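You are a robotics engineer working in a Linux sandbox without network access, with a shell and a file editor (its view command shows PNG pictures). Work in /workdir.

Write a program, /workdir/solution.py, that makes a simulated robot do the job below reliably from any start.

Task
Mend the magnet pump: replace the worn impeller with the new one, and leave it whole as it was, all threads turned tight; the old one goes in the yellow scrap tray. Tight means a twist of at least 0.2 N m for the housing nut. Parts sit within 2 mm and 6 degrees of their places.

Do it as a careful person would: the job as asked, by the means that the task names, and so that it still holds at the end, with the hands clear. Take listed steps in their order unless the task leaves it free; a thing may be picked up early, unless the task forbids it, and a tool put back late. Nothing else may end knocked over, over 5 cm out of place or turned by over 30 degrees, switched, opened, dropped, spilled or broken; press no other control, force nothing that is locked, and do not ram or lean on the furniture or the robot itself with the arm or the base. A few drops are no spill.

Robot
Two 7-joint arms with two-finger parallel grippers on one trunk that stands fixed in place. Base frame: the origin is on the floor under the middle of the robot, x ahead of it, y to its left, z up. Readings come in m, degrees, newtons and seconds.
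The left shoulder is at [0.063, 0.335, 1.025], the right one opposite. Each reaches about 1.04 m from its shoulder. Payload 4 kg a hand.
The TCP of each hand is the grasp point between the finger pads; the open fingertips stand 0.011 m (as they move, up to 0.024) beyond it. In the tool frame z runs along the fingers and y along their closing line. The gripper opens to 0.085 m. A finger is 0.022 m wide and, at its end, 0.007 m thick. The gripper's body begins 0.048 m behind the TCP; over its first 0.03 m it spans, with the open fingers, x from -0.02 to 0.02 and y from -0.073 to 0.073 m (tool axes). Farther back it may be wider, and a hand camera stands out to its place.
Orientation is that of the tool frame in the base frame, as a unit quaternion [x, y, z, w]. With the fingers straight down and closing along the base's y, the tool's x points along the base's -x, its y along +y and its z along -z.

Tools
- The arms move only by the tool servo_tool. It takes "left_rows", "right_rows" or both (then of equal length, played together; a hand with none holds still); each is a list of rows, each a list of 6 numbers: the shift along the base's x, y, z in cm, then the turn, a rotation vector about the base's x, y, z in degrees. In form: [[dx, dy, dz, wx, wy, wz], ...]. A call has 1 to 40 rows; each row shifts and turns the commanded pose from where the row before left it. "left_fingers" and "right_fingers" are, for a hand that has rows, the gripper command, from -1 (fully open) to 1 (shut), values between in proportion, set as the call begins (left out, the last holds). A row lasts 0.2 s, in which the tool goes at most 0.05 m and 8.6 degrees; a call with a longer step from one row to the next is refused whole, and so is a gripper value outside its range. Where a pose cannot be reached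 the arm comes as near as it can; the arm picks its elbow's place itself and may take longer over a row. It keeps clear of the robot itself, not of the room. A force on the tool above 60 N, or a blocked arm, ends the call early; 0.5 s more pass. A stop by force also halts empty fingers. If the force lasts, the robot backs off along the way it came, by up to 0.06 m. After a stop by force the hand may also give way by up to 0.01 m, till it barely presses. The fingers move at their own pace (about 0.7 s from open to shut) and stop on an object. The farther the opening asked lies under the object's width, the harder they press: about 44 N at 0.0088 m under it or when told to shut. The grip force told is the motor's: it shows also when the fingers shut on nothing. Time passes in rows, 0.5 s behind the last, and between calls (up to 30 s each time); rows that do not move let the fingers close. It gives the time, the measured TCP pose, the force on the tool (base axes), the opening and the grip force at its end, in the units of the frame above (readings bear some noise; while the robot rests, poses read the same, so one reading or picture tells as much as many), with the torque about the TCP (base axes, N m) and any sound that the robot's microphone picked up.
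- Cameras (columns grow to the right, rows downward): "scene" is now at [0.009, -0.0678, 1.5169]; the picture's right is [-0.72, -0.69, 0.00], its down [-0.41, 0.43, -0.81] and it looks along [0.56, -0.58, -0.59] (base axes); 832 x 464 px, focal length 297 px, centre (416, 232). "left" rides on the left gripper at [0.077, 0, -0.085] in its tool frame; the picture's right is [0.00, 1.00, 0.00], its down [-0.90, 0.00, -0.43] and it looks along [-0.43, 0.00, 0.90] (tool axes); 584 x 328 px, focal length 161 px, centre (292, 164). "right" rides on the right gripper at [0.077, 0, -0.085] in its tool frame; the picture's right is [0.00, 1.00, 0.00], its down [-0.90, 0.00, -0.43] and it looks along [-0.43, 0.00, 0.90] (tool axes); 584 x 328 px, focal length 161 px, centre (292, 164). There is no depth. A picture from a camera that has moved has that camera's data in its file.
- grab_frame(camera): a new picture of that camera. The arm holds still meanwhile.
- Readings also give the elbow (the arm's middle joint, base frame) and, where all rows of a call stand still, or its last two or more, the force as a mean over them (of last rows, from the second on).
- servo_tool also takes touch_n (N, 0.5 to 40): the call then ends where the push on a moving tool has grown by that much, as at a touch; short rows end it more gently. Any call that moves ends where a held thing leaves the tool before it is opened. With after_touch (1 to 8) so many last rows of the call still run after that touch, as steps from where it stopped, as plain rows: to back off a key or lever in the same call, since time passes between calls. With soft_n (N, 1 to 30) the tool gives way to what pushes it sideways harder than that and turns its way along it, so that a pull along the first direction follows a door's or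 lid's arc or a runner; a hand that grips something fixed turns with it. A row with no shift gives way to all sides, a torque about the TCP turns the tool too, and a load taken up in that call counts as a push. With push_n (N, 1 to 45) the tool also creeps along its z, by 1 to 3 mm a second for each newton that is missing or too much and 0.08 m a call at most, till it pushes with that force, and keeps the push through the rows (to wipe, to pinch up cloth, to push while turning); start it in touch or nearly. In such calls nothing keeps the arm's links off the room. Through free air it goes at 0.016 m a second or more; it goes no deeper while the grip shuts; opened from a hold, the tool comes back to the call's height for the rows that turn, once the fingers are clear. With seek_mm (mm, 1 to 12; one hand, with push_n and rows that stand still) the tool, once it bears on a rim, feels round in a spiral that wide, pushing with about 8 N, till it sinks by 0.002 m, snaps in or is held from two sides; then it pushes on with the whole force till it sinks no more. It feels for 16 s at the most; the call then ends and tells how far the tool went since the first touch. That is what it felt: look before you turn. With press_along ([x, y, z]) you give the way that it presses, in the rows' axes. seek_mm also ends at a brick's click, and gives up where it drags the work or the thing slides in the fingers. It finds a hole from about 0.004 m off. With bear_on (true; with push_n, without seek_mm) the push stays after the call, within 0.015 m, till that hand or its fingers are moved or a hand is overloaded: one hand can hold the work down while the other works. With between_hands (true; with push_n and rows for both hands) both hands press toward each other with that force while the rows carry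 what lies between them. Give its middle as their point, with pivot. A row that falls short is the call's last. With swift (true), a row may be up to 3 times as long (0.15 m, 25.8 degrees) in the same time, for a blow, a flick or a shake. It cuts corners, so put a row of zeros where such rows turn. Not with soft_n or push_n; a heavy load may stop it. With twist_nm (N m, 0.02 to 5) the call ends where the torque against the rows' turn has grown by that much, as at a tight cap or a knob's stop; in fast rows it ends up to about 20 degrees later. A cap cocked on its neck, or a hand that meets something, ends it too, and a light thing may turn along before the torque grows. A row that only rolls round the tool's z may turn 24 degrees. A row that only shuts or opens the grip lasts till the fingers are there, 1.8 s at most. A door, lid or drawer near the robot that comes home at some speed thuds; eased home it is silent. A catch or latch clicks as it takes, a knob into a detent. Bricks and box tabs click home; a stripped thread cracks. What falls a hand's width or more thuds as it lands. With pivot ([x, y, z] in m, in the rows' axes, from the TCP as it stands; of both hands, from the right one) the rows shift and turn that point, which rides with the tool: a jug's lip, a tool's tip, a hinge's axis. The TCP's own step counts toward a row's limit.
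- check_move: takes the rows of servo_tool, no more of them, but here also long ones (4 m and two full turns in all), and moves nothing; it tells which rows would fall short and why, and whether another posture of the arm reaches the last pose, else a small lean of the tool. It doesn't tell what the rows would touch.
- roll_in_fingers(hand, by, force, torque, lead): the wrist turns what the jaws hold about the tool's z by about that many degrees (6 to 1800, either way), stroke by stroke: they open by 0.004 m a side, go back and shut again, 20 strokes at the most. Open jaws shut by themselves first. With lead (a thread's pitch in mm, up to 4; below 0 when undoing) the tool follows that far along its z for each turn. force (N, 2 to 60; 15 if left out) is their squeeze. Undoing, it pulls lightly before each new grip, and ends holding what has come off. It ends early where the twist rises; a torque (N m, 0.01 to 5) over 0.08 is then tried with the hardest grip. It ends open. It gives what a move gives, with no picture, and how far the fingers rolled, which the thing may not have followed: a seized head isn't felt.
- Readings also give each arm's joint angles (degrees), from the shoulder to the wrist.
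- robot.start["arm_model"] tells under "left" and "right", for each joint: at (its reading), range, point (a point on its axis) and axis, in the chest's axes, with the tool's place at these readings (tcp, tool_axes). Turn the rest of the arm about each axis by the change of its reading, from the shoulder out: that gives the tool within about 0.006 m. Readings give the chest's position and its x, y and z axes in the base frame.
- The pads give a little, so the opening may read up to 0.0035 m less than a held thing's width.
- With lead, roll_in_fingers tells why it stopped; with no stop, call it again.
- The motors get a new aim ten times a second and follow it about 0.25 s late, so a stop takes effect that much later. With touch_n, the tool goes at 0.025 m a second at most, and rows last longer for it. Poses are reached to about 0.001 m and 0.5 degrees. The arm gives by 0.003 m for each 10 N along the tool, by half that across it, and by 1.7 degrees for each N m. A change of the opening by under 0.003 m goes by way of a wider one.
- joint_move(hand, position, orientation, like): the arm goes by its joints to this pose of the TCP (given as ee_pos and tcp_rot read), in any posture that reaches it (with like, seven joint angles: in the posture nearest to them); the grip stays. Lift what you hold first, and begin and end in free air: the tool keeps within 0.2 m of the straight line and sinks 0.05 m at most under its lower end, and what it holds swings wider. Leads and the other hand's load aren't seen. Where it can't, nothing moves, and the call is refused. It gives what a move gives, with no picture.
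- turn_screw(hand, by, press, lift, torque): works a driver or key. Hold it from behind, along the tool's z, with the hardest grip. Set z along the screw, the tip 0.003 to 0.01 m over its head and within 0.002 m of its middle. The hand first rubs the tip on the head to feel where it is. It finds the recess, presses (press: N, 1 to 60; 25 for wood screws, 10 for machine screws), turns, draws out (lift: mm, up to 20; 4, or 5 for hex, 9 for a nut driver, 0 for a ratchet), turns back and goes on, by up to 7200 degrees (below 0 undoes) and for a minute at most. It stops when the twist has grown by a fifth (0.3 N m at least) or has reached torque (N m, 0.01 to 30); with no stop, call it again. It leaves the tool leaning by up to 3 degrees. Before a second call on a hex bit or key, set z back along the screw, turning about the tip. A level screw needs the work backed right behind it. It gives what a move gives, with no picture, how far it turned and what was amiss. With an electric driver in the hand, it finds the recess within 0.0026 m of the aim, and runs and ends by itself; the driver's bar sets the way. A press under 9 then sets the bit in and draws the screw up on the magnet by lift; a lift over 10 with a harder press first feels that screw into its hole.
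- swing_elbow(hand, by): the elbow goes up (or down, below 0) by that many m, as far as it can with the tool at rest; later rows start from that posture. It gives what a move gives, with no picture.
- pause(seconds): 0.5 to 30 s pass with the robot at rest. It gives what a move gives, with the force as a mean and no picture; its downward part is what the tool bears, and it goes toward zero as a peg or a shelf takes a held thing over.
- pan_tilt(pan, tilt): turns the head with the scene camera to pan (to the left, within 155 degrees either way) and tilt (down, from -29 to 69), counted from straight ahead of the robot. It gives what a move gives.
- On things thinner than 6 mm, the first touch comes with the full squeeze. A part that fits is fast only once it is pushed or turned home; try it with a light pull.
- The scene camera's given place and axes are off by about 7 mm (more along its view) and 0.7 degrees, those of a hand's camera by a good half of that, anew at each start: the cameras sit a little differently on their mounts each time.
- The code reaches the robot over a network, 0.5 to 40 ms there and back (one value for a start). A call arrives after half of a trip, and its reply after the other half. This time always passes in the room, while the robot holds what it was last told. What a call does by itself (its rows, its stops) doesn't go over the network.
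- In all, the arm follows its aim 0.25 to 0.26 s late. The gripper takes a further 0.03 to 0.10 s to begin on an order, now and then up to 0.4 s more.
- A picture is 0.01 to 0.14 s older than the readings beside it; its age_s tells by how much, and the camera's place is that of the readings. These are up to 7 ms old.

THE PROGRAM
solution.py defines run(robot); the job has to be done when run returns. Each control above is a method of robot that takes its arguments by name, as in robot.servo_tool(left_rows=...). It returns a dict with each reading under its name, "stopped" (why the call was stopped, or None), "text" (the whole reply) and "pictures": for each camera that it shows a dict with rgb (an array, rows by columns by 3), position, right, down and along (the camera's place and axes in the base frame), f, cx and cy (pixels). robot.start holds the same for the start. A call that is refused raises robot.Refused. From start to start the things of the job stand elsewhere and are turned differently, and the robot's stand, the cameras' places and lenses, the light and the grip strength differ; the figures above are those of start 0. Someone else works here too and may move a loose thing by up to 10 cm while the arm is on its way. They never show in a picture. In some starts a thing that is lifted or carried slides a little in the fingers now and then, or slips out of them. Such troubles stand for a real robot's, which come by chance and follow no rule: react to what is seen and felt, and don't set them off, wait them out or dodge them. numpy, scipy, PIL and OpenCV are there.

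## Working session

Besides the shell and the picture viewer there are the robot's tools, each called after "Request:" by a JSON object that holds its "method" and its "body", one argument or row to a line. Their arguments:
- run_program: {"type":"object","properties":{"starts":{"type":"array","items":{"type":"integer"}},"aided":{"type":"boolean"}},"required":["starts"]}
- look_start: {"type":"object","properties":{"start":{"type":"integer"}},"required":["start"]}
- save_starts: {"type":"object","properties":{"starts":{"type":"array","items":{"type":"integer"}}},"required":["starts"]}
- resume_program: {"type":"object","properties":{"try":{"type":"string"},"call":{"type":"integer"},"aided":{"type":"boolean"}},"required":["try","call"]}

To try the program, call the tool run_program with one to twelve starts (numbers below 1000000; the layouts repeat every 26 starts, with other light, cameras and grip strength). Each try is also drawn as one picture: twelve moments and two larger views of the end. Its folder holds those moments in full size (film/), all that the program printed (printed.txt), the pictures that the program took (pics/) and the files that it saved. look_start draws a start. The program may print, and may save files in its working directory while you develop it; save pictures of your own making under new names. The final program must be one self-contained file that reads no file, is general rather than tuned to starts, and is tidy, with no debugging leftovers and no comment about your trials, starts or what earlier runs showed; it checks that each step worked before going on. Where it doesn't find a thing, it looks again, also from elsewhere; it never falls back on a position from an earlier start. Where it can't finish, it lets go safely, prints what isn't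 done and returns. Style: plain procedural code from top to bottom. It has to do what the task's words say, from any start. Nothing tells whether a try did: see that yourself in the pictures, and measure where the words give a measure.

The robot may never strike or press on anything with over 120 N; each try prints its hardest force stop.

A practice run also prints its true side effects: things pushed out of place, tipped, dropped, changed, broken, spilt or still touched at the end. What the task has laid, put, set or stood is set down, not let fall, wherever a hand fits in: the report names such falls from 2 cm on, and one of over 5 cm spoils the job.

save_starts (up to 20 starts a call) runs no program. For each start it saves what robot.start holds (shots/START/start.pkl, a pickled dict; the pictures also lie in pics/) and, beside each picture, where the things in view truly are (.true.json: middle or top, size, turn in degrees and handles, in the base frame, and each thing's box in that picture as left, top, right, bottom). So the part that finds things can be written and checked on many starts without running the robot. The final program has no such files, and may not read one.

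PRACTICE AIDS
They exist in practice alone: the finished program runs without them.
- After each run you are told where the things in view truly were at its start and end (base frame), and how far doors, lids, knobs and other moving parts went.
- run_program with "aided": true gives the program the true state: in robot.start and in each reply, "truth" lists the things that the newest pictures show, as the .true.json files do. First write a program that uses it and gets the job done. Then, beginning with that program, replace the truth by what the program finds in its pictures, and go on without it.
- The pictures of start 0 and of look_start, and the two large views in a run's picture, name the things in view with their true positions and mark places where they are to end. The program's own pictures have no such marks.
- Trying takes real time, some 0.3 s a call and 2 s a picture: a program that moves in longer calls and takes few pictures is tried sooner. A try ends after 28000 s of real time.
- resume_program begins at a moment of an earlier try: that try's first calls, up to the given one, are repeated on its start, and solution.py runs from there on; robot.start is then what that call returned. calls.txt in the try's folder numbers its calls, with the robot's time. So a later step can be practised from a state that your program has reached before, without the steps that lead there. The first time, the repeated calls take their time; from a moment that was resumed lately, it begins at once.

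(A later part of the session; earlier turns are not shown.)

```bash
cd /workdir && cat src/d_job.py src/z_debug.py src/x_handle.py build.py rv.py mont.py
```

```text
# ---------------------------------------------------------------- finding things

def sweep(robot, shift=0.0):
    """Views of the whole bench before the right arm."""
    stops = [(0.52, y, 0) for y in (-0.55, -0.27, 0)] + [(0.68, y, 15) for y in (0, -0.27, -0.55)]
    return [look_from(robot, np.r_[x - abs(shift) / 3, y + shift, S['bench'] + 0.255, 0, -lean, 180])
            for x, y, lean in stops]


def survey(robot):
    """Find the pump, the tray and the new impeller, and measure how the camera sits on the hand."""
    views, place = [], None
    for shift in (0, 0.12, -0.12):
        views += sweep(robot, shift)
        place, turn = pump_in(views[-3:])
        if place is None:
            place, turn = pump_in(views[-6:-3])
        if place is not None:
            break
    else:
        raise RuntimeError('the pump was not found')
    easy = easy_yaw(place)
    rounds = ((45, 0.215, 0.03, 0), (135, 0.15, 0.03, 0), (45, 0.15, 0.03, 0), (0, 0.145, 0.06, 28),
              (-45, 0.15, 0.03, 0), (-135, 0.15, 0.03, 0))
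    close = [look_from(robot, viewpoint(place, easy + yaw, *rest)) for yaw, *rest in rounds]
    S['pump'], quality = fit_pump_and_mount(close, views, place, turn)
    log('pump', S['pump'], quality, S['mount'] * 1000) #D
    if quality < 0.55:
        raise RuntimeError('the pump could not be measured')
    S['bench'] = S['pump'][2] - SEAT['housing']
    S['parts'] = {'housing': S['pump'], **{name: stud_pose(k) for k, name in enumerate(NUTS)},
                  'worn impeller': seat_of('new impeller')}
    for shift in (0.12, -0.12, None):
        S['tray'] = tray_in(views)
        spare = part_in(views, 'new impeller', np.r_[S['pump'][:2], S['bench']], 0.5, least=0.4)
        if S['tray'] is not None and spare is not None:
            break
        if shift is None:
            raise RuntimeError('the scrap tray or the new impeller was not found')
        views = views[-3:] + sweep(robot, shift)
    S['parts']['new impeller'] = spare
    map_bench(views)
    log('spare', spare, 'tray', S['tray']) #D


def seat_of(name):
    if name in NUTS:
        return stud_pose(NUTS.index(name))
    return raised(S['pump'], SEAT[kind_of(name)] - SEAT['housing'])


def colour_suits(name, colours):
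    if name == 'new impeller':
        return is_white(colours).any() and not is_warm(colours).any()
    return name == 'housing' or (is_warm(colours) | (colours[:, 0] > 245)).any()


def part_in(views, name, near, reach, least=0.55):
    """The pose of a part that stands upright within reach of a place and level with it, or None."""
    shape = SHAPES[kind_of(name)]
    others = [pose for other, pose in S['parts'].items() if other != name and kind_of(other) == kind_of(name)]
    for score, place in scan(views, shape, near[2], near, reach, 0.001 if reach < 0.2 else 0.002):
        if score < 0.3 or any(apart(place, pose) < 0.01 for pose in others):
            continue
        turn = scan_turn(views, shape, place)[0] if shape is HOUSING else 0
        pose, quality = fit(views, shape, np.r_[place, 0, 0, turn], (0.003, 0.003, 0, 0, 0, 2 * (shape is HOUSING)))
        log('  part_in', name, score, pose, quality, top_colours(views, shape, pose)[:2]) #D
        if quality > least and colour_suits(name, top_colours(views, shape, pose)):
            return pose
    return None


def search(robot, name):
    """Look for a loose part round the place where it was last, then over the whole bench."""
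    last, views = np.r_[S['parts'][name][:2], S['bench']], []
    log('SEARCH', name, last) #D
    for yaw, back in ((0, 0.06), (-70, 0.06), (70, 0.06)):
        views.append(look_from(robot, viewpoint(last, easy_yaw(last) + yaw, 0.2, back, 15)))
        pose = part_in(views, name, last, 0.15)
        if pose is not None:
            break
    else:
        pose = part_in(sweep(robot), name, last, 0.6, least=0.45)
    if pose is None:
        raise RuntimeError(f'the {name} was not found')
    S['parts'][name] = pose


def find_tray(robot):
    """Look where the tray stands now."""
    views = []
    for yaw in (0, -70, 70):
        views.append(look_from(robot, viewpoint(S['tray'], easy_yaw(S['tray']) + yaw, 0.2, 0.08, 10)))
        pose = tray_in(views)
        if pose is not None:
            break
    else:
        pose = tray_in(sweep(robot))
    if pose is None:
        raise RuntimeError('the scrap tray was not found')
    S['tray'] = pose


# ---------------------------------------------------------------- handling

class Dropped(Exception):
    """The part has left the fingers."""


def holds(name):
    return abs(opening() - SHAPES[kind_of(name)]['width']) < 0.005


def held_pose():
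    return compose(here(), S['grip'])


def check_held():
    if S['held'] and 'left the' in str(S['reply']['stopped']) or S['held'] and not holds(S['held']):
        log('DROP', S['reply']['text']) #D
        S['parts'][S['held']] = held_pose()
        S['held'] = None
        raise Dropped


def take(robot, name):
    """Shut the fingers round a part; tells whether they hold it."""
    servo(robot, STILL * 4, 0)
    if holds(name):
        S['held'] = name
        S['grip'] = compose(inverse(here()), S['parts'][name]) * [1, 0, 1, 1, 1, 1]
    return holds(name)


def let_go(robot, rise=0.04):
    name = S['held']
    S['parts'][name], S['held'] = held_pose() * [1, 1, 1, 0, 0, 1], None
    set_fingers(robot, SHAPES[kind_of(name)]['width'] + 0.01)
    move(robot, lean_into_reach(raised(here(), rise)))


def look_at_grip(robot):
    """Measure how the held part sits between the fingers."""
    check_held()
    shape = SHAPES[kind_of(S['held'])]
    view = in_hand_frame(look(robot))
    whole = dict(shape, rings=shape['rings'] + shape['lower rings'])
    pose, quality = fit([view], whole, S['grip'], (0.003, 0.0005, 0.003, 0.5, 5, 4 * (shape is HOUSING)), (5, 3, 2, 1.5))
    log('  grip', S['held'], S['grip'] * [1000, 1000, 1000, 1, 1, 1], '->', pose * [1000, 1000, 1000, 1, 1, 1], quality, 'true', true_grip()) #D
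    if shape is HOUSING:
        S['grip'] = pose
    return quality


def hand_for(pose, yaw=None):
    """The hand pose that puts the held part at a pose; a round part is turned to suit the yaw."""
    pose = np.array(pose, float)
    if yaw is not None:
        pose[5] = yaw + S['grip'][5]
    hand = compose(pose, inverse(S['grip']))
    hand[5] = nearest_angle(hand[5], easy_yaw(hand))
    return hand


def best_hand_for(pose):
    """As hand_for, with the yaw that leaves most room round the opened hand."""
    shape, heights = SHAPES[kind_of(S['held'])], height_map()
    points = hand_points(shape['open'])[:-len(outline(shape))]
    hands = [hand_for(pose, easy_yaw(pose) + yaw) for yaw in range(-120, 121, 15)]
    return max(hands, key=lambda hand: min(clearance(posed(points, hand), heights), 0.02) + in_reach(raised(hand, 0.01))
               - 0.00003 * abs(hand[5] - easy_yaw(hand)))


def pick_up(robot, name):
    """Take a part that stands upright, looking again at each stage of the approach."""
    shape = SHAPES[kind_of(name)]
    for _ in range(8):
        known = S['parts'][name]
        grasp = best_grasp(name, known)
        travel(robot, raised(grasp, 0.045), shape['open'])
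        pose = part_in([look(robot)], name, known, 0.02)
        if pose is None:
            search(robot, name)
            continue
        S['parts'][name] = pose
        if apart(pose, known) > 0.006:
            continue
        grasp[:2] += (pose - known)[:2]
        move(robot, lean_into_reach(raised(grasp, 0.025)))
        if not move(robot, grasp, touch_n=4, step=0.005):
            close = part_in([look(robot)], name, pose, 0.008)
            if close is not None and apart(close, pose) < 0.004:
                settle(robot, grasp)
                if take(robot, name):
                    return
                set_fingers(robot, shape['open'])
        move(robot, lean_into_reach(raised(here(), 0.045)))
    raise RuntimeError(f'the {name} could not be picked up')


def set_down(robot, place):
    """Stand the held part upright on a level place and let it go."""
    hand = best_hand_for(np.r_[place[:3], 0, 0, 0])
    travel(robot, raised(hand, 0.012))
    look_at_grip(robot)
    move(robot, raised(hand, 0.005))
    touched = feel_down(robot, 0.015)
    check_held()
    log('set down', S['held'], touched, held_pose()) #D
    if not touched:
        raise RuntimeError(f'the {S["held"]} found nothing to stand on')
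    name = S['held']
    let_go(robot)
    S['parts'][name][2] = place[2]


def lift_off(robot, name):
    """Draw a part that sits in the pump straight up and clear of its pins."""
    pick_up(robot, name)
    if move(robot, raised(here(), 0.02), touch_n=15, step=0.005):
        check_held()
        raise RuntimeError(f'the {name} does not come off')
    look_at_grip(robot)


def probes(kind):
    """Offsets at which to try a part on its pins, the smallest first."""
    spots = [np.zeros(3)] * 2 + [radius * heading(angle) for radius, count in ((0.001, 6), (0.002, 10), (0.003, 14))
                                 for angle in np.arange(count) * 360 / count]
    return [np.r_[spot, 0, 0, 0] for spot in spots]


def feel_onto_pins(robot, name, yaw):
    """Try the held part on its pins till it sinks onto them; tells whether it did."""
    kind = kind_of(name)
    tip = raised(seat_of(name), PIN_TIP[kind] - SEAT[kind])
    travel(robot, hand_for(raised(tip, 0.012), yaw))
    look_at_grip(robot)
    for offset in probes(kind):
        settle(robot, hand_for(raised(tip + offset, 0.003), yaw))
        feel_down(robot, 0.009)
        check_held()
        log('probe', name, offset[:2] * 1000, (held_pose() - tip) * [1000, 1000, 1000, 1, 1, 1]) #D
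        if held_pose()[2] < tip[2] - 0.0018:
            return True
        move(robot, raised(here(), 0.003))
    return False


def put_in(robot, name):
    """Fetch the impeller or the housing and press it home in the pump."""
    pick_up(robot, name)
    seat = seat_of(name)
    yaw = None if name == 'housing' else best_hand_for(seat)[5]
    if not feel_onto_pins(robot, name, yaw):
        raise RuntimeError(f'the {name} does not go on')
    feel_down(robot, held_pose()[2] - seat[2] + 0.005, touch=8, step=0.002)
    log('home', name, (held_pose() - seat) * [1000, 1000, 1000, 1, 1, 1]) #D
    if held_pose()[2] > seat[2] + 0.002:
        raise RuntimeError(f'the {name} does not go home')
    let_go(robot)
    S['parts'][name] = seat


# ---------------------------------------------------------------- nuts

def over_stud(name, lift, swing):
    """The hand pose round a nut that is unscrewed by lift, turned by swing from the easy yaw."""
    seat = seat_of(name)
    return np.r_[seat[:3] + (NUT['grasp'] + lift) * UP, 0, 0, easy_yaw(seat) + swing]


def reach_round_nut(robot, name, lift, swing):
    pose = over_stud(name, lift, swing)
    travel(robot, raised(pose, 0.016), NUT_FREE)
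    settle(robot, raised(pose, 0.016), 0.001)
    if move(robot, pose, touch_n=5, step=0.004):
        raise RuntimeError(f'the fingers do not get round the {name}')
    settle(robot, pose)


def wind_back(robot, pose):
    """Let go of the nut and turn the hand back round it for the next stroke."""
    start = here()
    servo(robot, STILL * 2 + [np.r_[70 * (pose - start)[:3], 0, 0, 0]] + roll_rows(pose[5] - start[5]), NUT_FREE)
    settle(robot, pose, 0.0008)


def pull_is_held(robot):
    """Pull lightly on the nut; tells whether the thread holds it, and then eases off again."""
    for pulls in range(1, 4):
        servo(robot, rise_row(0.0015) + STILL * 3)
        if upward_force() < -2.5:
            servo(robot, rise_row(-0.0015 * pulls))
            return True
    return False


def unscrew(robot, name):
    """Turn a nut off its stud and end holding it."""
    reach_round_nut(robot, name, 0, -STROKE / 2)
    look(robot) #D
    for stroke in range(1, 30):
        lift = min(stroke * PITCH * STROKE / 360, 0.0065)
        servo(robot, STILL * 2 + roll_rows(STROKE) + rise_row(0.002) + STILL * 3, 0)
        if not holds(name):
            raise RuntimeError(f'the fingers have lost the {name}')
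        if upward_force() > -2.5 and not pull_is_held(robot):
            S['held'], S['grip'] = name, np.r_[0, 0, -NUT['grasp'], 0, 0, 0]
            move(robot, lean_into_reach(raised(here(), 0.008)))
            log('off', name, stroke) #D
            look_at_grip(robot)
            return
        wind_back(robot, over_stud(name, lift, -STROKE / 2))
    raise RuntimeError(f'the {name} does not come off')


def screw_on(robot, name):
    """Fetch a nut, start it on its stud and run it down till it is snug."""
    pick_up(robot, name)
    if not feel_onto_pins(robot, name, easy_yaw(seat_of(name)) + STROKE / 2):
        raise RuntimeError(f'the {name} does not go on')
    servo(robot, rise_row(-0.001) + STILL + roll_rows(-STROKE))
    if not pull_is_held(robot):
        raise RuntimeError(f'the {name} does not catch its thread')
    S['held'], S['parts'][name] = None, seat_of(name)
    for stroke in range(1, 30):
        wind_back(robot, over_stud(name, max(0.006 - stroke * PITCH * STROKE / 360, 0), STROKE / 2))
        if servo(robot, STILL * 2 + roll_rows(-STROKE), 0.02, twist_nm=0.12):
            log('snug', name, stroke) #D
            break
    set_fingers(robot, NUT_FREE)
    move(robot, raised(here(), 0.016))


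def tighten(robot, name):
    reach_round_nut(robot, name, 0, 60)
    set_fingers(robot, 0)
    for _ in range(30):
        servo(robot, roll_rows(-4, 2) + STILL * 2)
        if S['reply']['right_ft_torque'][2] > 0.34:
            break
    set_fingers(robot, NUT_FREE)
    move(robot, raised(here(), 0.016))


# ---------------------------------------------------------------- the job

def get_ready(robot):
    """Move the left hand out of the way and give the right arm an elbow-up posture."""
    aside = np.array([0.40, 0.40, 1.12]) - robot.start['left_ee_pos']
    robot.servo_tool(left_rows=[[*(100 * aside / 14), 0, 0, 0]] * 14)
    robot.pan_tilt(pan=-15, tilt=45) #D
    orientation = (axes_of([0, 0, 0, 0, 0, 170]) * DOWN).as_quat().tolist()
    S['reply'] = robot.joint_move(hand='right', position=[0.52, -0.55, 0.98], orientation=orientation,
                                  like=[-25, 30, 0, 80, 0, 70, 10])


def mend(robot):
    get_ready(robot)
    survey(robot)
    for name in NUTS:
        unscrew(robot, name)
        set_down(robot, free_spot(name, S['pump']))
    lift_off(robot, 'housing')
    set_down(robot, free_spot('housing', S['pump']))
    find_tray(robot)
    lift_off(robot, 'worn impeller')
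    set_down(robot, S['tray'])
    put_in(robot, 'new impeller')
    put_in(robot, 'housing')
    for name in NUTS:
        screw_on(robot, name)
    for name in NUTS:
        tighten(robot, name)
    look_from(robot, viewpoint(S['pump'], easy_yaw(S['pump']), 0.2, 0.06, 15))


def run(robot):
    robot = debug(robot) #D
    S.clear()
    S.update(reply=robot.start, mount=np.zeros(6), shifts=[], bench=BENCH_GUESS, held=None, parts={})
    try:
        mend(robot)
        print('The pump is mended.')
    except (RuntimeError, Dropped) as trouble:
        print('Not finished:', repr(trouble))
        log('FAIL', repr(trouble)) #D
        set_fingers(robot, WIDE_OPEN) #D
        move(robot, lean_into_reach(raised(here(), 0.1))) #D
        look(robot) #D
    finally: #D
        dump() #D
import pickle, traceback, time
np.set_printoptions(precision=4, suppress=True, linewidth=250)
D = {'log': [], 'views': [], 'calls': 0, 'truth': [], 'states': {}}
def log(*a):
    D['log'].append('[%d %.0f] ' % (D['calls'], S['reply'].get('t', 0)) + ' '.join('%.3f' % x if isinstance(x, (float, np.floating)) else str(x).replace('\n', ' ') for x in a))
def trace(rows, stops):
    r = S['reply']; tot = np.sum(rows, 0)
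    extra = [l for l in r['text'].split('\n') if not l.startswith(('left_', 'right_', 'chest', 'head ', 't:', 'right joints', 'stopped', 'left joints'))]
    log('    .', len(rows), np.round(tot * [10, 10, 10, 1, 1, 1], 1), {k[-7:]: round(v, 2) for k, v in stops.items()} or '', '@', np.round(here() * [1000, 1000, 1000, 1, 1, 1], 1), 'F', r.get('right_mean force', r['right_contact_force']), 'M', r['right_ft_torque'][2], 'w', r['right_gripper_width'], 'STOP ' + r['stopped'][:150] if r['stopped'] else '', *extra)
def keep(view):
    D['views'].append(dict({k: v for k, v in view.items() if k not in ('rgb', 'free')}, call=D['calls'], here=here(), width=opening(), held=S['held'], grip=S.get('grip'), truth=D['truth'], mount=S['mount'], bench=S['bench']))
def true_grip():
    kind = kind_of(S['held']); c = []
    for t in D['truth']:
        if kind in t['name'] and 'centre' in t and (kind != 'nut' or t['name'] == 'housing nut') and (kind != 'housing' or t['name'] == 'pump housing'):
            c.append((np.linalg.norm(t['centre'] - here()[:3]), t))
    if not c: return None
    t = min(c, key=lambda p: p[0])[1]
    return np.round(posed(np.array(t['centre']), inverse(here())) * 1000, 1), 'tilt', t['tilt'], 'yaw', round((t['yaw'] + 90 - here()[5] + 180) % 360 - 180, 1), 'lean', np.round(here()[3:5], 1)
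class Wrap:
    def __init__(s, robot): s.robot = robot; s.start = robot.start; s.Refused = robot.Refused
    def __getattr__(s, n):
        def f(**k):
            r = getattr(s.robot, n)(**k); D['calls'] += 1
            if 'truth' in r and n == 'grab_frame': D['truth'] = r['truth']
            return r
        return f
def debug(robot): return Wrap(robot)
def mark(tag):
    log('MARK', tag); D['states'][D['calls']] = pickle.dumps(S | {'reply': {k: v for k, v in S['reply'].items() if k not in ('pictures', 'truth')}})
def dump():
    open('log.txt', 'w').write('\n'.join(D['log']) + '\n')
    pickle.dump((D['views'], D['states']), open('views.pkl', 'wb'))
    print('t', S['reply'].get('t'), 'calls', D['calls'])
def tl(tag):
    log('TRUTH', tag, [(t['name'][:5], t['centre'], t['tilt']) for t in D['truth'] if t['name'] in ('new impeller', 'scrap tray')])
def mend(robot):
    get_ready(robot)
    survey(robot)
    name = 'new impeller'
    for k in range(7):
        try:
            pick_up(robot, name)
            look_at_grip(robot)
            move(robot, lean_into_reach(raised(here(), 0.03)))
            look_at_grip(robot)
            travel(robot, hand_for(raised(S['pump'], 0.07), easy_yaw(S['pump'])))
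            look_at_grip(robot)
            if k == 2:
                find_tray(robot); tl('tray'); set_down(robot, S['tray'])
            else:
                set_down(robot, free_spot(name, S['pump'] + [0, 0.2 * (-1) ** k, 0, 0, 0, 0]))
        except Dropped:
            look(robot); tl('drop')
            last = S['parts'][name]
            for yaw in (-60, 60):
                look_from(robot, viewpoint(last, easy_yaw(last) + yaw, 0.2, 0.06, 15)); tl('drop')
            search(robot, name)
import sys,re
parts=[open(f'/workdir/src/{n}.py').read() for n in ('a_vision','b_space','c_motion','d_job')]
s=''.join(p.rstrip('\n')+'\n\n' for p in parts).rstrip('\n')+'\n'
if sys.argv[1]=='final':
    s=''.join(l for l in s.splitlines(True) if not l.rstrip().endswith('#D'))
else:
    s+='\n\n'+open('/workdir/src/z_debug.py').read()
    for extra in sys.argv[2:]: s+='\n'+open(extra).read()
open('/workdir/solution.py','w').write(s)
compile(s,'solution.py','exec'); print(len(s.splitlines()),'lines')
import pickle, glob, numpy as np
from PIL import Image
def runviews(run, ns):
    V, st = pickle.load(open(f'runs/{run}/views.pkl','rb'))
    F = sorted(glob.glob(f'runs/{run}/pics/*right.png'), key=lambda f:int(f.split('/')[-1].split('_')[0]))
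    F = F[len(F)-len(V):]
    for v,f in zip(V,F):
        v['file']=f; v['u8']=np.array(Image.open(f).convert('RGB')); v['rgb']=v['u8'].astype(np.float32)
        ns['S']['mount']=v['mount']
        v['free']=ns['unhidden'](v,ns['gripper_boxes'](v['width']))
    ns['S']['bench']=V[-1]['bench']; ns['S']['mount']=V[-1]['mount']
    return V
def lib():
    ns={'log':lambda *a:None}
    exec(''.join(open(f'src/{n}.py').read() for n in ('a_vision','b_space','c_motion','d_job')),ns)
    return ns
import sys
from PIL import Image, ImageDraw
def mont(files,out,cols=2,scale=1.0,crop=None):
    ims=[]
    for f in files:
        im=Image.open(f).convert('RGB') if isinstance(f,str) else Image.fromarray(f)
        if crop: im=im.crop(crop)
        im=im.resize((int(im.width*scale),int(im.height*scale)),Image.LANCZOS)
        if isinstance(f,str): ImageDraw.Draw(im).text((3,3),'/'.join(f.split('/')[-3:]),fill=(255,0,255))
        ims.append(im)
    w=max(i.width for i in ims);h=max(i.height for i in ims)
    rows=(len(ims)+cols-1)//cols
    M=Image.new('RGB',(w*cols,h*rows))
    for k,i in enumerate(ims): M.paste(i,((k%cols)*w,(k//cols)*h))
    M.save(out)
if __name__=='__main__':
    crop=None if sys.argv[4]=='-' else tuple(map(int,sys.argv[4].split(',')))
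    mont(sys.argv[5:],sys.argv[1],int(sys.argv[2]),float(sys.argv[3]),crop)
```

```bash
cd /workdir && ls runs | tr '\n' ' ' && echo && ls runs/015_start3 runs/015_start3/pics | head -100 | tr '\n' ' ' && grep -v '     \. ' runs/015_start3/log.txt | cut -c1-260 && nproc && free -g
```

```text
002_start1 004_start1 005_start1 006_start1 007_start1 008_start1 009_start3 010_start3 011_start3 012_start3 013_start0 013_start1 013_start11 013_start13 013_start2 013_start20 013_start23 013_start4 013_start52 013_start6 013_start7 013_start9 014_start3 015_start3 016_start10 016_start12 016_start14 016_start15 016_start16 016_start17 016_start18 016_start19 016_start21 016_start3 016_start5 016_start8 
runs/015_start3: calls.txt film film.png log.txt pics printed.txt solution.py views.pkl  runs/015_start3/pics: 000_left.json 000_left.png 000_right.json 000_right.png 000_scene.json 000_scene.png 006_right.json 006_right.png 008_right.json 008_right.png 011_right.json 011_right.png 013_right.json 013_right.png 015_right.json 015_right.png 018_right.json 018_right.png 020_right.json 020_right.png 023_right.json 023_right.png 025_right.json 025_right.png 028_right.json 028_right.png 030_right.json 030_right.png 033_right.json 033_right.png 039_right.json 039_right.png 127_right.json 127_right.png 129_right.json 129_right.png 139_right.json 139_right.png 210_right.json 210_right.png 212_right.json 212_right.png 220_right.json 220_right.png 284_right.json 284_right.png 287_right.json 287_right.png 293_right.json 293_right.png 296_right.json 296_right.png 302_right.json 302_right.png 304_right.json 304_right.png 310_right.json 310_right.png 313_right.json 313_right.png 316_right.json 316_right.png 324_right.json 324_right.png 326_right.json 326_right.png 332_right.json 332_right.png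 335_right.json 335_right.png 343_right.json 343_right.png 353_right.json 353_right.png 356_right.json 356_right.png 361_right.json 361_right.png 373_right.json 373_right.png 376_right.json 376_right.png 384_right.json 384_right.png 434_right.json 434_right.png 437_right.json 437_right.png 442_right.json [27 47] pump [ 0.7104 -0.1599  0.7851  0.      0.     -0.0102] 0.865 [ 0.5946  3.3409 -0.7148  1.6852  5.3369 -2.2147]
[27 47] tray 0.747 [ 0.752  -0.35    0.7291  0.      0.     90.    ]
[27 47]   part_in new impeller 0.563 [ 0.7153 -0.0033  0.7251  0.      0.      0.    ] 0.822 [[255.     255.     255.    ]  [254.5454 254.6626 254.6548]]
[27 47] spare [ 0.7153 -0.0033  0.7251  0.      0.      0.    ] tray [ 0.752  -0.35    0.7291  0.      0.     90.    ]
[100 219] off first nut 12
[101 219]   grip first nut [  0.    0.  -42.5   0.    0.    0. ] -> [ -1.2155  -0.0038 -43.7408  -0.2228   1.202    0.    ] 0.889 true (array([ -0.4,  -0.2, -29.3]), 'tilt', 2, 'yaw', np.float64(-146.6), 'lean', array([ 1.1, -2.4]))
[103 224]   grip first nut [  0.    0.  -42.5   0.    0.    0. ] -> [ -0.9422   0.0003 -44.5674  -0.0899   2.2247   0.    ] 0.935 true (array([ -0.5,   0.2, -29.4]), 'tilt', 0, 'yaw', np.float64(-146.6), 'lean', array([-0.2, -0.1]))
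[105 227] set down first nut True [   0.6319   -0.2854    0.727     0.2374   -0.2209 -175.8724]
[173 383] off second nut 12
[174 383]   grip second nut [  0.    0.  -42.5   0.    0.    0. ] -> [ -1.0732  -0.0476 -42.6589  -0.2724   1.0758   0.    ] 0.978 true (array([ -0.3,   0.2, -28.3]), 'tilt', 0, 'yaw', np.float64(-152.2), 'lean', array([0.3, 0.2]))
[176 387]   grip second nut [  0.    0.  -42.5   0.    0.    0. ] -> [ -0.8723  -0.2556 -43.0186   0.009    0.9782   0.    ] 0.727 true (array([ -0.2,   0.1, -28.2]), 'tilt', 0, 'yaw', np.float64(-151.5), 'lean', array([ 0.2, -0.2]))
[178 390] set down second nut True [   0.628    -0.0337    0.7253    0.1659   -0.1954 -152.4557]
[242 537] off third nut 12
[243 537]   grip third nut [  0.    0.  -42.5   0.    0.    0. ] -> [ -0.7785  -0.1456 -42.7737  -0.0752   1.1238   0.    ] 0.891 true (array([  0.2,  -0.1, -28.4]), 'tilt', 0, 'yaw', np.float64(-143.0), 'lean', array([ 0.2, -0.3]))
[245 542]   grip third nut [  0.    0.  -42.5   0.    0.    0. ] -> [ -0.6619   0.0851 -43.4447  -0.0291   1.2953   0.    ] 0.886 true (array([ -0.1,  -0.3, -28.3]), 'tilt', 1, 'yaw', np.float64(-135.3), 'lean', array([0.1, 0.2]))
[247 545] set down third nut True [  0.6403  -0.3577   0.7257  -0.0082  -0.3436 177.2503]
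[251 550]   part_in housing 0.539 [ 0.7105 -0.1598  0.7851  0.      0.     -0.0988] 0.758 [[209.7686 210.7422 213.9824]]
[254 552]   part_in housing 0.557 [ 0.7106 -0.16    0.7851  0.      0.      0.2518] 0.803 [[225.4521 223.7891 228.4023]]
[260 558]   grip housing [ -0.261   -0.     -52.8172   0.1146   0.2292 179.9012] -> [ -0.4467   0.0561 -52.6276   0.0413   0.4316 179.8552] 0.839 true (array([  8. ,  -0.2, -24.6]), 'tilt', 0, 'yaw', np.float64(-180.0), 'lean', array([0.1, 0.2]))
[262 562]   grip housing [ -0.4467   0.0561 -52.6276   0.0413   0.4316 179.8552] -> [ -2.3024  -0.2616 -52.7365  -0.0817   2.2341 180.5802] 0.807 true (array([  6.7,   0.8, -25.6]), 'tilt', 3, 'yaw', np.float64(-175.1), 'lean', array([-0.3,  0.4]))
[264 564] set down housing True [  0.6146  -0.4709   0.7253  -0.3328  -1.9715 -13.7854]
[268 569] tray 0.799 [ 0.748  -0.35    0.7291  0.      0.     90.    ]
[270 573]   part_in worn impeller 0.800 [ 0.7105 -0.1597  0.7571  0.      0.      0.    ] 0.840 [[174.4839 126.9897  73.8608]]
[273 575]   part_in worn impeller 0.796 [ 0.7102 -0.1597  0.7571  0.      0.      0.    ] 0.853 [[140.6328  98.8477  58.7617]]
[281 582]   grip worn impeller [  0.4212   0.     -53.1184  -0.1137   0.0146 165.4089] -> [  2.0641   0.2081 -54.3638   0.3672  -1.647  165.4089] 0.848 true (array([  0.5,   0.4, -31.6]), 'tilt', 0, 'yaw', np.float64(165.4), 'lean', array([-0.1, -0. ]))
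[283 585]   grip worn impeller [  0.4212   0.     -53.1184  -0.1137   0.0146 165.4089] -> [  0.6296  -0.0657 -58.3373   0.4607  -0.3497 165.4089] 0.836 true (array([  0.2,   0.3, -36.3]), 'tilt', 0, 'yaw', np.float64(165.5), 'lean', array([-0.1,  0.1]))
[285 587] set down worn impeller True [  0.7486  -0.3494   0.7337   0.1147   0.0971 -16.0808]
[289 592]   part_in new impeller 0.619 [ 0.7149 -0.0031  0.7251  0.      0.      0.    ] 0.800 [[254.8828 254.4609 254.7422]]
[292 595]   part_in new impeller 0.818 [ 0.7146 -0.0031  0.7251  0.      0.      0.    ] 0.800 [[254.918  251.8496 247.9668]]
[299 603]   grip new impeller [  2.5286   0.     -53.2686  -0.0161  -3.8964 123.383 ] -> [ -0.8342   0.128  -50.782   -0.048   -2.9381 123.383 ] 0.710 true (array([  1.3,   0.2, -31.1]), 'tilt', 0, 'yaw', np.float64(-95.7), 'lean', array([ 1.1, -3.9]))
[304 608] probe new impeller [0. 0.] [ -0.7326  -0.508   -5.8013  -0.3798   0.0346 -41.7858]
[305 612] home new impeller [  0.1593  -0.8885   0.0005  -0.2514  -0.0642 -41.7825]
[309 618]   part_in housing 0.641 [ 0.6122 -0.4706  0.7251  0.      0.     -9.0615] 0.908 [[179.3315 181.7642 186.0283]]
[312 621]   part_in housing 0.573 [   0.6117   -0.4705    0.7251    0.        0.     -118.9653] 0.817 [[178.9053 181.4883 186.207 ]]
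[317 628]   grip housing [  -0.0127    0.      -53.3172    0.        0.     -175.6218] -> [  -0.1953   -0.1679  -53.3832   -0.172     0.0809 -173.4795] 0.871 true (array([  8.7,   0.7, -25.2]), 'tilt', 1, 'yaw', np.float64(-173.3), 'lean', array([-0.1, -0.2]))
[323 634] probe housing [0. 0.] [ 0.0243 -0.202  -6.5655 -0.2958 -0.0741  0.2224]
[324 636] home housing [ 0.8492  0.4004  0.0351 -0.0788 -0.3154  0.3432]
[328 641]   part_in first nut 0.801 [ 0.6324 -0.2849  0.7251  0.      0.      0.    ] 0.872 [[153.2964 112.8809  28.9785]]
[331 643]   part_in first nut 0.680 [ 0.6327 -0.2852  0.7251  0.      0.      0.    ] 0.894 [[143.4863 101.8613  27.0938]]
[339 654]   grip first nut [  0.5474  -0.     -42.4186  -0.2246   0.1235 175.5287] -> [  0.3913  -0.0991 -42.8632  -0.3345   1.7658 175.5287] 0.933 true (array([  1.5,   0.3, -27.7]), 'tilt', 2, 'yaw', np.float64(-146.6), 'lean', array([ 0.8, -2.4]))
[343 658] probe first nut [0. 0.] [ -0.5519   0.3603  -2.7031   0.2938   0.2148 105.2365]
[381 781] snug first nut 11
[385 786]   part_in second nut 0.734 [ 0.628  -0.0338  0.7251  0.      0.      0.    ] 0.894 [[131.4043  93.6367  23.9238]]
[388 789]   part_in second nut 0.555 [ 0.6283 -0.0334  0.7251  0.      0.      0.    ] 0.872 [[108.5352  77.3789  19.2031]]
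[393 796]   grip second nut [  0.3376  -0.     -42.4159  -0.1386  -0.084  152.4557] -> [ -0.4424   0.0546 -42.0819  -0.1417   1.2134 152.4557] 0.930 true (array([ -0.2,   0.2, -28.5]), 'tilt', 0, 'yaw', np.float64(-151.7), 'lean', array([0.1, 0.1]))
[395 798] probe second nut [0. 0.] [-0.3007 -0.1688 -2.8991 -0.0734  0.1866 87.5325]
[432 908] snug second nut 11
[436 913]   part_in third nut 0.853 [ 0.6404 -0.3576  0.7251  0.      0.      0.    ] 0.894 [[171.8848 126.7402  34.4189]]
[439 915]   part_in third nut 0.652 [ 0.6402 -0.3578  0.7251  0.      0.      0.    ] 0.787 [[137.0352  97.7827  25.4229]]
[446 924]   grip third nut [   0.8351    0.      -42.8176   -0.1145   -0.0026 -177.3649] -> [  -0.6556   -0.0818  -45.0763   -0.3386    2.5549 -177.3649] 0.884 true (array([  0.8,  -0.3, -31.3]), 'tilt', 0, 'yaw', np.float64(-135.6), 'lean', array([0.3, 0. ]))
[449 927] probe third nut [0. 0.] [ -0.5316  -0.2933  -0.3978  -0.2446   0.4053 109.7309]
[451 930] probe third nut [0. 0.] [ -0.0316  -0.3933  -0.4978  -0.2446   0.4053 109.7309]
[458 936] probe third nut [1. 0.] [  0.8331   0.192    1.9008  -0.1273   0.1774 109.3181]
[462 939] probe third nut [0.5   0.866] [ -0.3275  -0.255   -0.2005  -0.0608   0.2689 109.8913]
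[469 945] probe third nut [-0.5    0.866] [ -0.276   -0.0041   0.001    0.0116  -0.2118 109.3182]
[471 948] probe third nut [-1.  0.] [ -0.919    0.6305   0.4018  -0.0801  -0.1439 109.8911]
[478 954] probe third nut [-0.5   -0.866] [ -0.6312  -0.3188   0.1975   0.1246   0.1326 109.4787]
[481 957] probe third nut [ 0.5   -0.866] [  0.0865  -0.4386   0.3997  -0.0357   0.1089 109.4785]
[488 963] probe third nut [2. 0.] [  1.6553   0.9104   3.5011  -0.104    0.0168 109.4785]
[491 966] probe third nut [1.618  1.1756] [  2.1142   0.9822   3.3002  -0.0123  -0.0517 110.0514]
[498 971] probe third nut [0.618  1.9021] [  0.3388   1.6306   3.3988   0.0563   0.0405 109.5707]
[501 974] probe third nut [-0.618   1.9021] [ -0.4434   0.0108   0.4011  -0.1041   0.0167 109.5705]
[505 978] probe third nut [-1.618   1.1756] [ -0.3739   0.2969   0.6011   0.0118  -0.2118 109.4785]
[509 981] probe third nut [-2.  0.] [ -0.2228   0.4656   1.4005   0.1038  -0.2801 109.4786]
[512 984] probe third nut [-1.618  -1.1756] [ -0.7093  -0.4635   1.8971   0.3324  -0.1643 109.4788]
[516 987] probe third nut [-0.618  -1.9021] [ -0.2725  -1.6025   2.3011   0.0119  -0.212  109.5706]
[523 993] probe third nut [ 0.618  -1.9021] [  0.1063  -2.2209   2.3002  -0.012   -0.0514 109.4785]
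[530 999] probe third nut [ 1.618  -1.1756] [  0.39    -1.1375   1.9997  -0.0362   0.1087 109.731 ]
[537 1004] probe third nut [3. 0.] [  2.3553  -0.6896   3.7011  -0.104    0.0168 109.4785]
[544 1010] probe third nut [2.7029 1.3017] [  2.2233   1.614    4.5984   0.0315   0.2009 109.8913]
[551 1016] probe third nut [1.8705 2.3455] [  1.0739   2.0201   4.8962   0.3086  -0.0035 109.7313]
[558 1021] probe third nut [0.6676 2.9248] [  0.0229   3.6512   4.6968   0.2164   0.0647 109.7312]
[565 1026] probe third nut [-0.6676  2.9248] [ -0.3585   2.4686   4.5975   0.2403  -0.0957 109.639 ]
[572 1032] probe third nut [-1.8705  2.3455] [ -2.21     2.5625   4.4997  -0.0362   0.1087 109.731 ]
[579 1038] probe third nut [-2.7029  1.3017] [ -2.8341  -0.204    4.7048  -0.1244  -0.3959 109.6386]
[586 1043] probe third nut [-3.  0.] [ -2.6227   0.0291   4.3018  -0.0802  -0.1436 109.6387]
[593 1049] probe third nut [-2.7029 -1.3017] [ -2.3739  -1.9031   4.5011   0.0118  -0.2118 109.4785]
[600 1054] probe third nut [-1.8705 -2.3455] [ -4.1041  -3.9428   4.5011  -0.1751   0.4978 109.4785]
[605 1058] probe third nut [-0.6676 -2.9248] [ -0.176   -3.0407   3.3027  -0.1723  -0.0752 109.4784]
[610 1063] probe third nut [ 0.6676 -2.9248] [  0.8042  -2.8584   2.6022  -0.196    0.0851 109.4784]
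[617 1068] probe third nut [ 1.8705 -2.3455] [  1.1906  -2.2003   3.498    0.1482  -0.0275 109.639 ]
[624 1074] probe third nut [ 2.7029 -1.3017] [  1.1446  -1.2744   3.3997  -0.0824   0.4297 109.3183]
[625 1075] FAIL RuntimeError('the third nut does not go on')
2
               total        used        free      shared  buff/cache   available
Mem:               3           0           3           0           0           3
Swap:              0           0           0
```

View /workdir/start0/pics/000_scene.png

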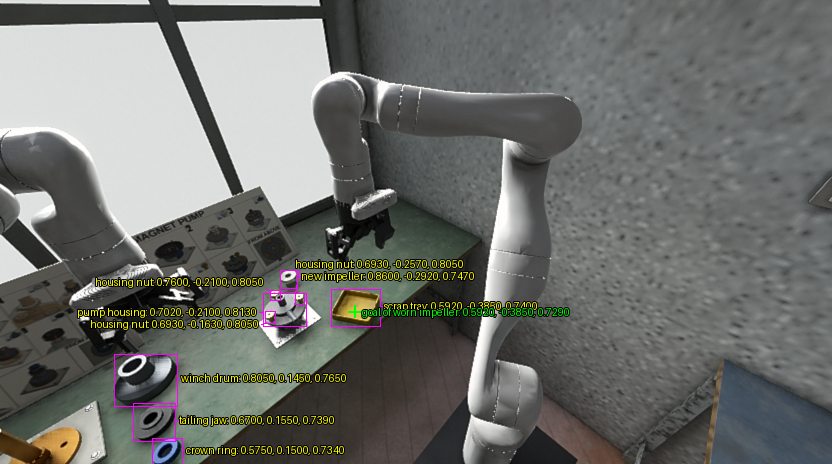

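```bash
cd /workdir && P=runs/015_start3/pics && python3 mont.py /tmp/m1.png 3 1.6 150,100,434,328 $P/129_right.png $P/442_right.png $P/384_right.png $P/304_right.png $P/326_right.png $P/343_right.png $P/302_right.png $P/324_right.png $P/361_right.png; cat runs/016_start3/log.txt | grep -v '     \. ' | cut -c1-250 | head -60
```

```text
[27 47] pump [ 0.7104 -0.16    0.7847  0.      0.      0.0143] 0.853 [ 0.6383  3.5038 -0.4837  3.1369  5.361  -2.764 ]
[27 47] tray 0.739 [ 0.748  -0.35    0.7287  0.      0.     90.    ]
[27 47]   part_in new impeller 0.570 [ 0.7152 -0.0033  0.7247  0.      0.      0.    ] 0.785 [[254.9697 254.9854 254.9004]  [254.8643 254.936  254.9448]]
[27 47] spare [ 0.7152 -0.0033  0.7247  0.      0.      0.    ] tray [ 0.748  -0.35    0.7287  0.      0.     90.    ]
[29 54]   part_in new impeller 0.772 [ 0.7151 -0.0034  0.7247  0.      0.      0.    ] 0.920 [[254.9209 254.7695 254.9268]]
[32 57]   part_in new impeller 0.754 [ 0.7149 -0.003   0.7247  0.      0.      0.    ] 0.800 [[254.8818 254.7759 254.8232]]
[35 59]   grip new impeller [  3.1148   0.     -52.7898   0.0214  -4.0513 123.1267] -> [  4.0265   0.2428 -52.9622  -0.2163  -5.2591 123.1267] 0.810 true (array([  2.1,   0.2, -30.5]), 'tilt', 0, 'yaw', np.float64(-96.9), 'lean', array([ 3.4, -2.2]))
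[37 61]   grip new impeller [  3.1148   0.     -52.7898   0.0214  -4.0513 123.1267] -> [  4.2664   0.181  -52.9984  -0.2993  -5.4275 123.1267] 0.810 true (array([  1.9,   0.3, -30.2]), 'tilt', 0, 'yaw', np.float64(-96.9), 'lean', array([ 3.4, -2.2]))
[39 65]   grip new impeller [  3.1148   0.     -52.7898   0.0214  -4.0513 123.1267] -> [  1.2059   0.1414 -50.492    0.075   -4.6501 123.1267] 0.710 true (array([  1.5,  -0.3, -30.1]), 'tilt', 0, 'yaw', np.float64(-96.6), 'lean', array([ 1.3, -3.8]))
[41 68]   grip new impeller [  3.1148   0.     -52.7898   0.0214  -4.0513 123.1267] -> [ -1.4586   0.0336 -49.1891   0.0585  -2.7881 123.1267] 0.738 true (array([  1.9,   0.3, -30.6]), 'tilt', 0, 'yaw', np.float64(-96.8), 'lean', array([-0.3, -4. ]))
[43 71] set down new impeller True [  0.6576  -0.0185   0.7244  -0.2695  -0.0694 -59.6351]
[47 76]   part_in new impeller 0.716 [ 0.6576 -0.0186  0.7247  0.      0.      0.    ] 0.880 [[254.9082 254.832  254.957 ]]
[50 79]   part_in new impeller 0.757 [ 0.6574 -0.0183  0.7247  0.      0.      0.    ] 0.760 [[254.8525 254.9463 254.9619]]
[52 80]   grip new impeller [  0.5436  -0.     -52.8774  -0.3113  -0.0903 122.3583] -> [  0.2971  -0.0973 -51.9825  -0.5517  -0.809  122.3583] 0.794 true (array([  1.2,  -0.3, -30.6]), 'tilt', 0, 'yaw', np.float64(-156.6), 'lean', array([-0.1, -0.3])
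[54 81]   grip new impeller [  0.5436  -0.     -52.8774  -0.3113  -0.0903 122.3583] -> [  0.1307  -0.1136 -51.9834  -0.8823  -0.6412 122.3583] 0.853 true (array([  1.1,  -0.1, -30.8]), 'tilt', 0, 'yaw', np.float64(-156.5), 'lean', array([-0.2, -0.1])
[56 84]   grip new impeller [  0.5436  -0.     -52.8774  -0.3113  -0.0903 122.3583] -> [  0.1669  -0.0481 -51.545   -0.2455  -1.2397 122.3583] 0.697 true (array([  1.2,  -0.6, -30.2]), 'tilt', 0, 'yaw', np.float64(-157.4), 'lean', array([-0.2, -0.3])
[58 87]   grip new impeller [  0.5436  -0.     -52.8774  -0.3113  -0.0903 122.3583] -> [  0.0448  -0.253  -51.8562  -0.0148  -0.7106 122.3583] 0.836 true (array([  0.5,  -0.4, -30.4]), 'tilt', 0, 'yaw', np.float64(-157.3), 'lean', array([-0.5,  0. ])
[60 90] set down new impeller True [  0.6354  -0.3582   0.7247  -0.1428   0.0863 -60.3917]
[64 94]   part_in new impeller 0.717 [ 0.6359 -0.3576  0.7247  0.      0.      0.    ] 0.787 [[254.9258 254.8613 254.9834]]
[67 96]   part_in new impeller 0.814 [ 0.6358 -0.3581  0.7247  0.      0.      0.    ] 0.813 [[247.4531 242.8564 235.1621]]
[71 99]   grip new impeller [   0.2605   -0.      -52.8788    0.3463   -0.1063 -177.2503] -> [   0.3461    0.1599  -52.4042    0.4291   -0.8881 -177.2503] 0.836 true (array([  1.1,   0.2, -30.6]), 'tilt', 0, 'yaw', np.float64(-157.3), 'lean', array([
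[72 100] DROP t: 100.0 left_ee_pos: [0.3996, 0.3989, 1.1206] left_tcp_rot: [-0.001, 1.0, 0.0, 0.0] left_contact_force: [0.2, -0.1, -0.8] left_ft_torque: [0.01, 0.01, -0.01] left_gripper_width: 0.0851 left_gripper_force: 0.1 left_joint angles: [-69.7,
[73 100] TRUTH drop [('new i', [0.637, -0.397, 0.753], 85), ('scrap', [0.75, -0.35, 0.74], 0)]
[74 101] FAIL RuntimeError('the arm met something on its way')
```

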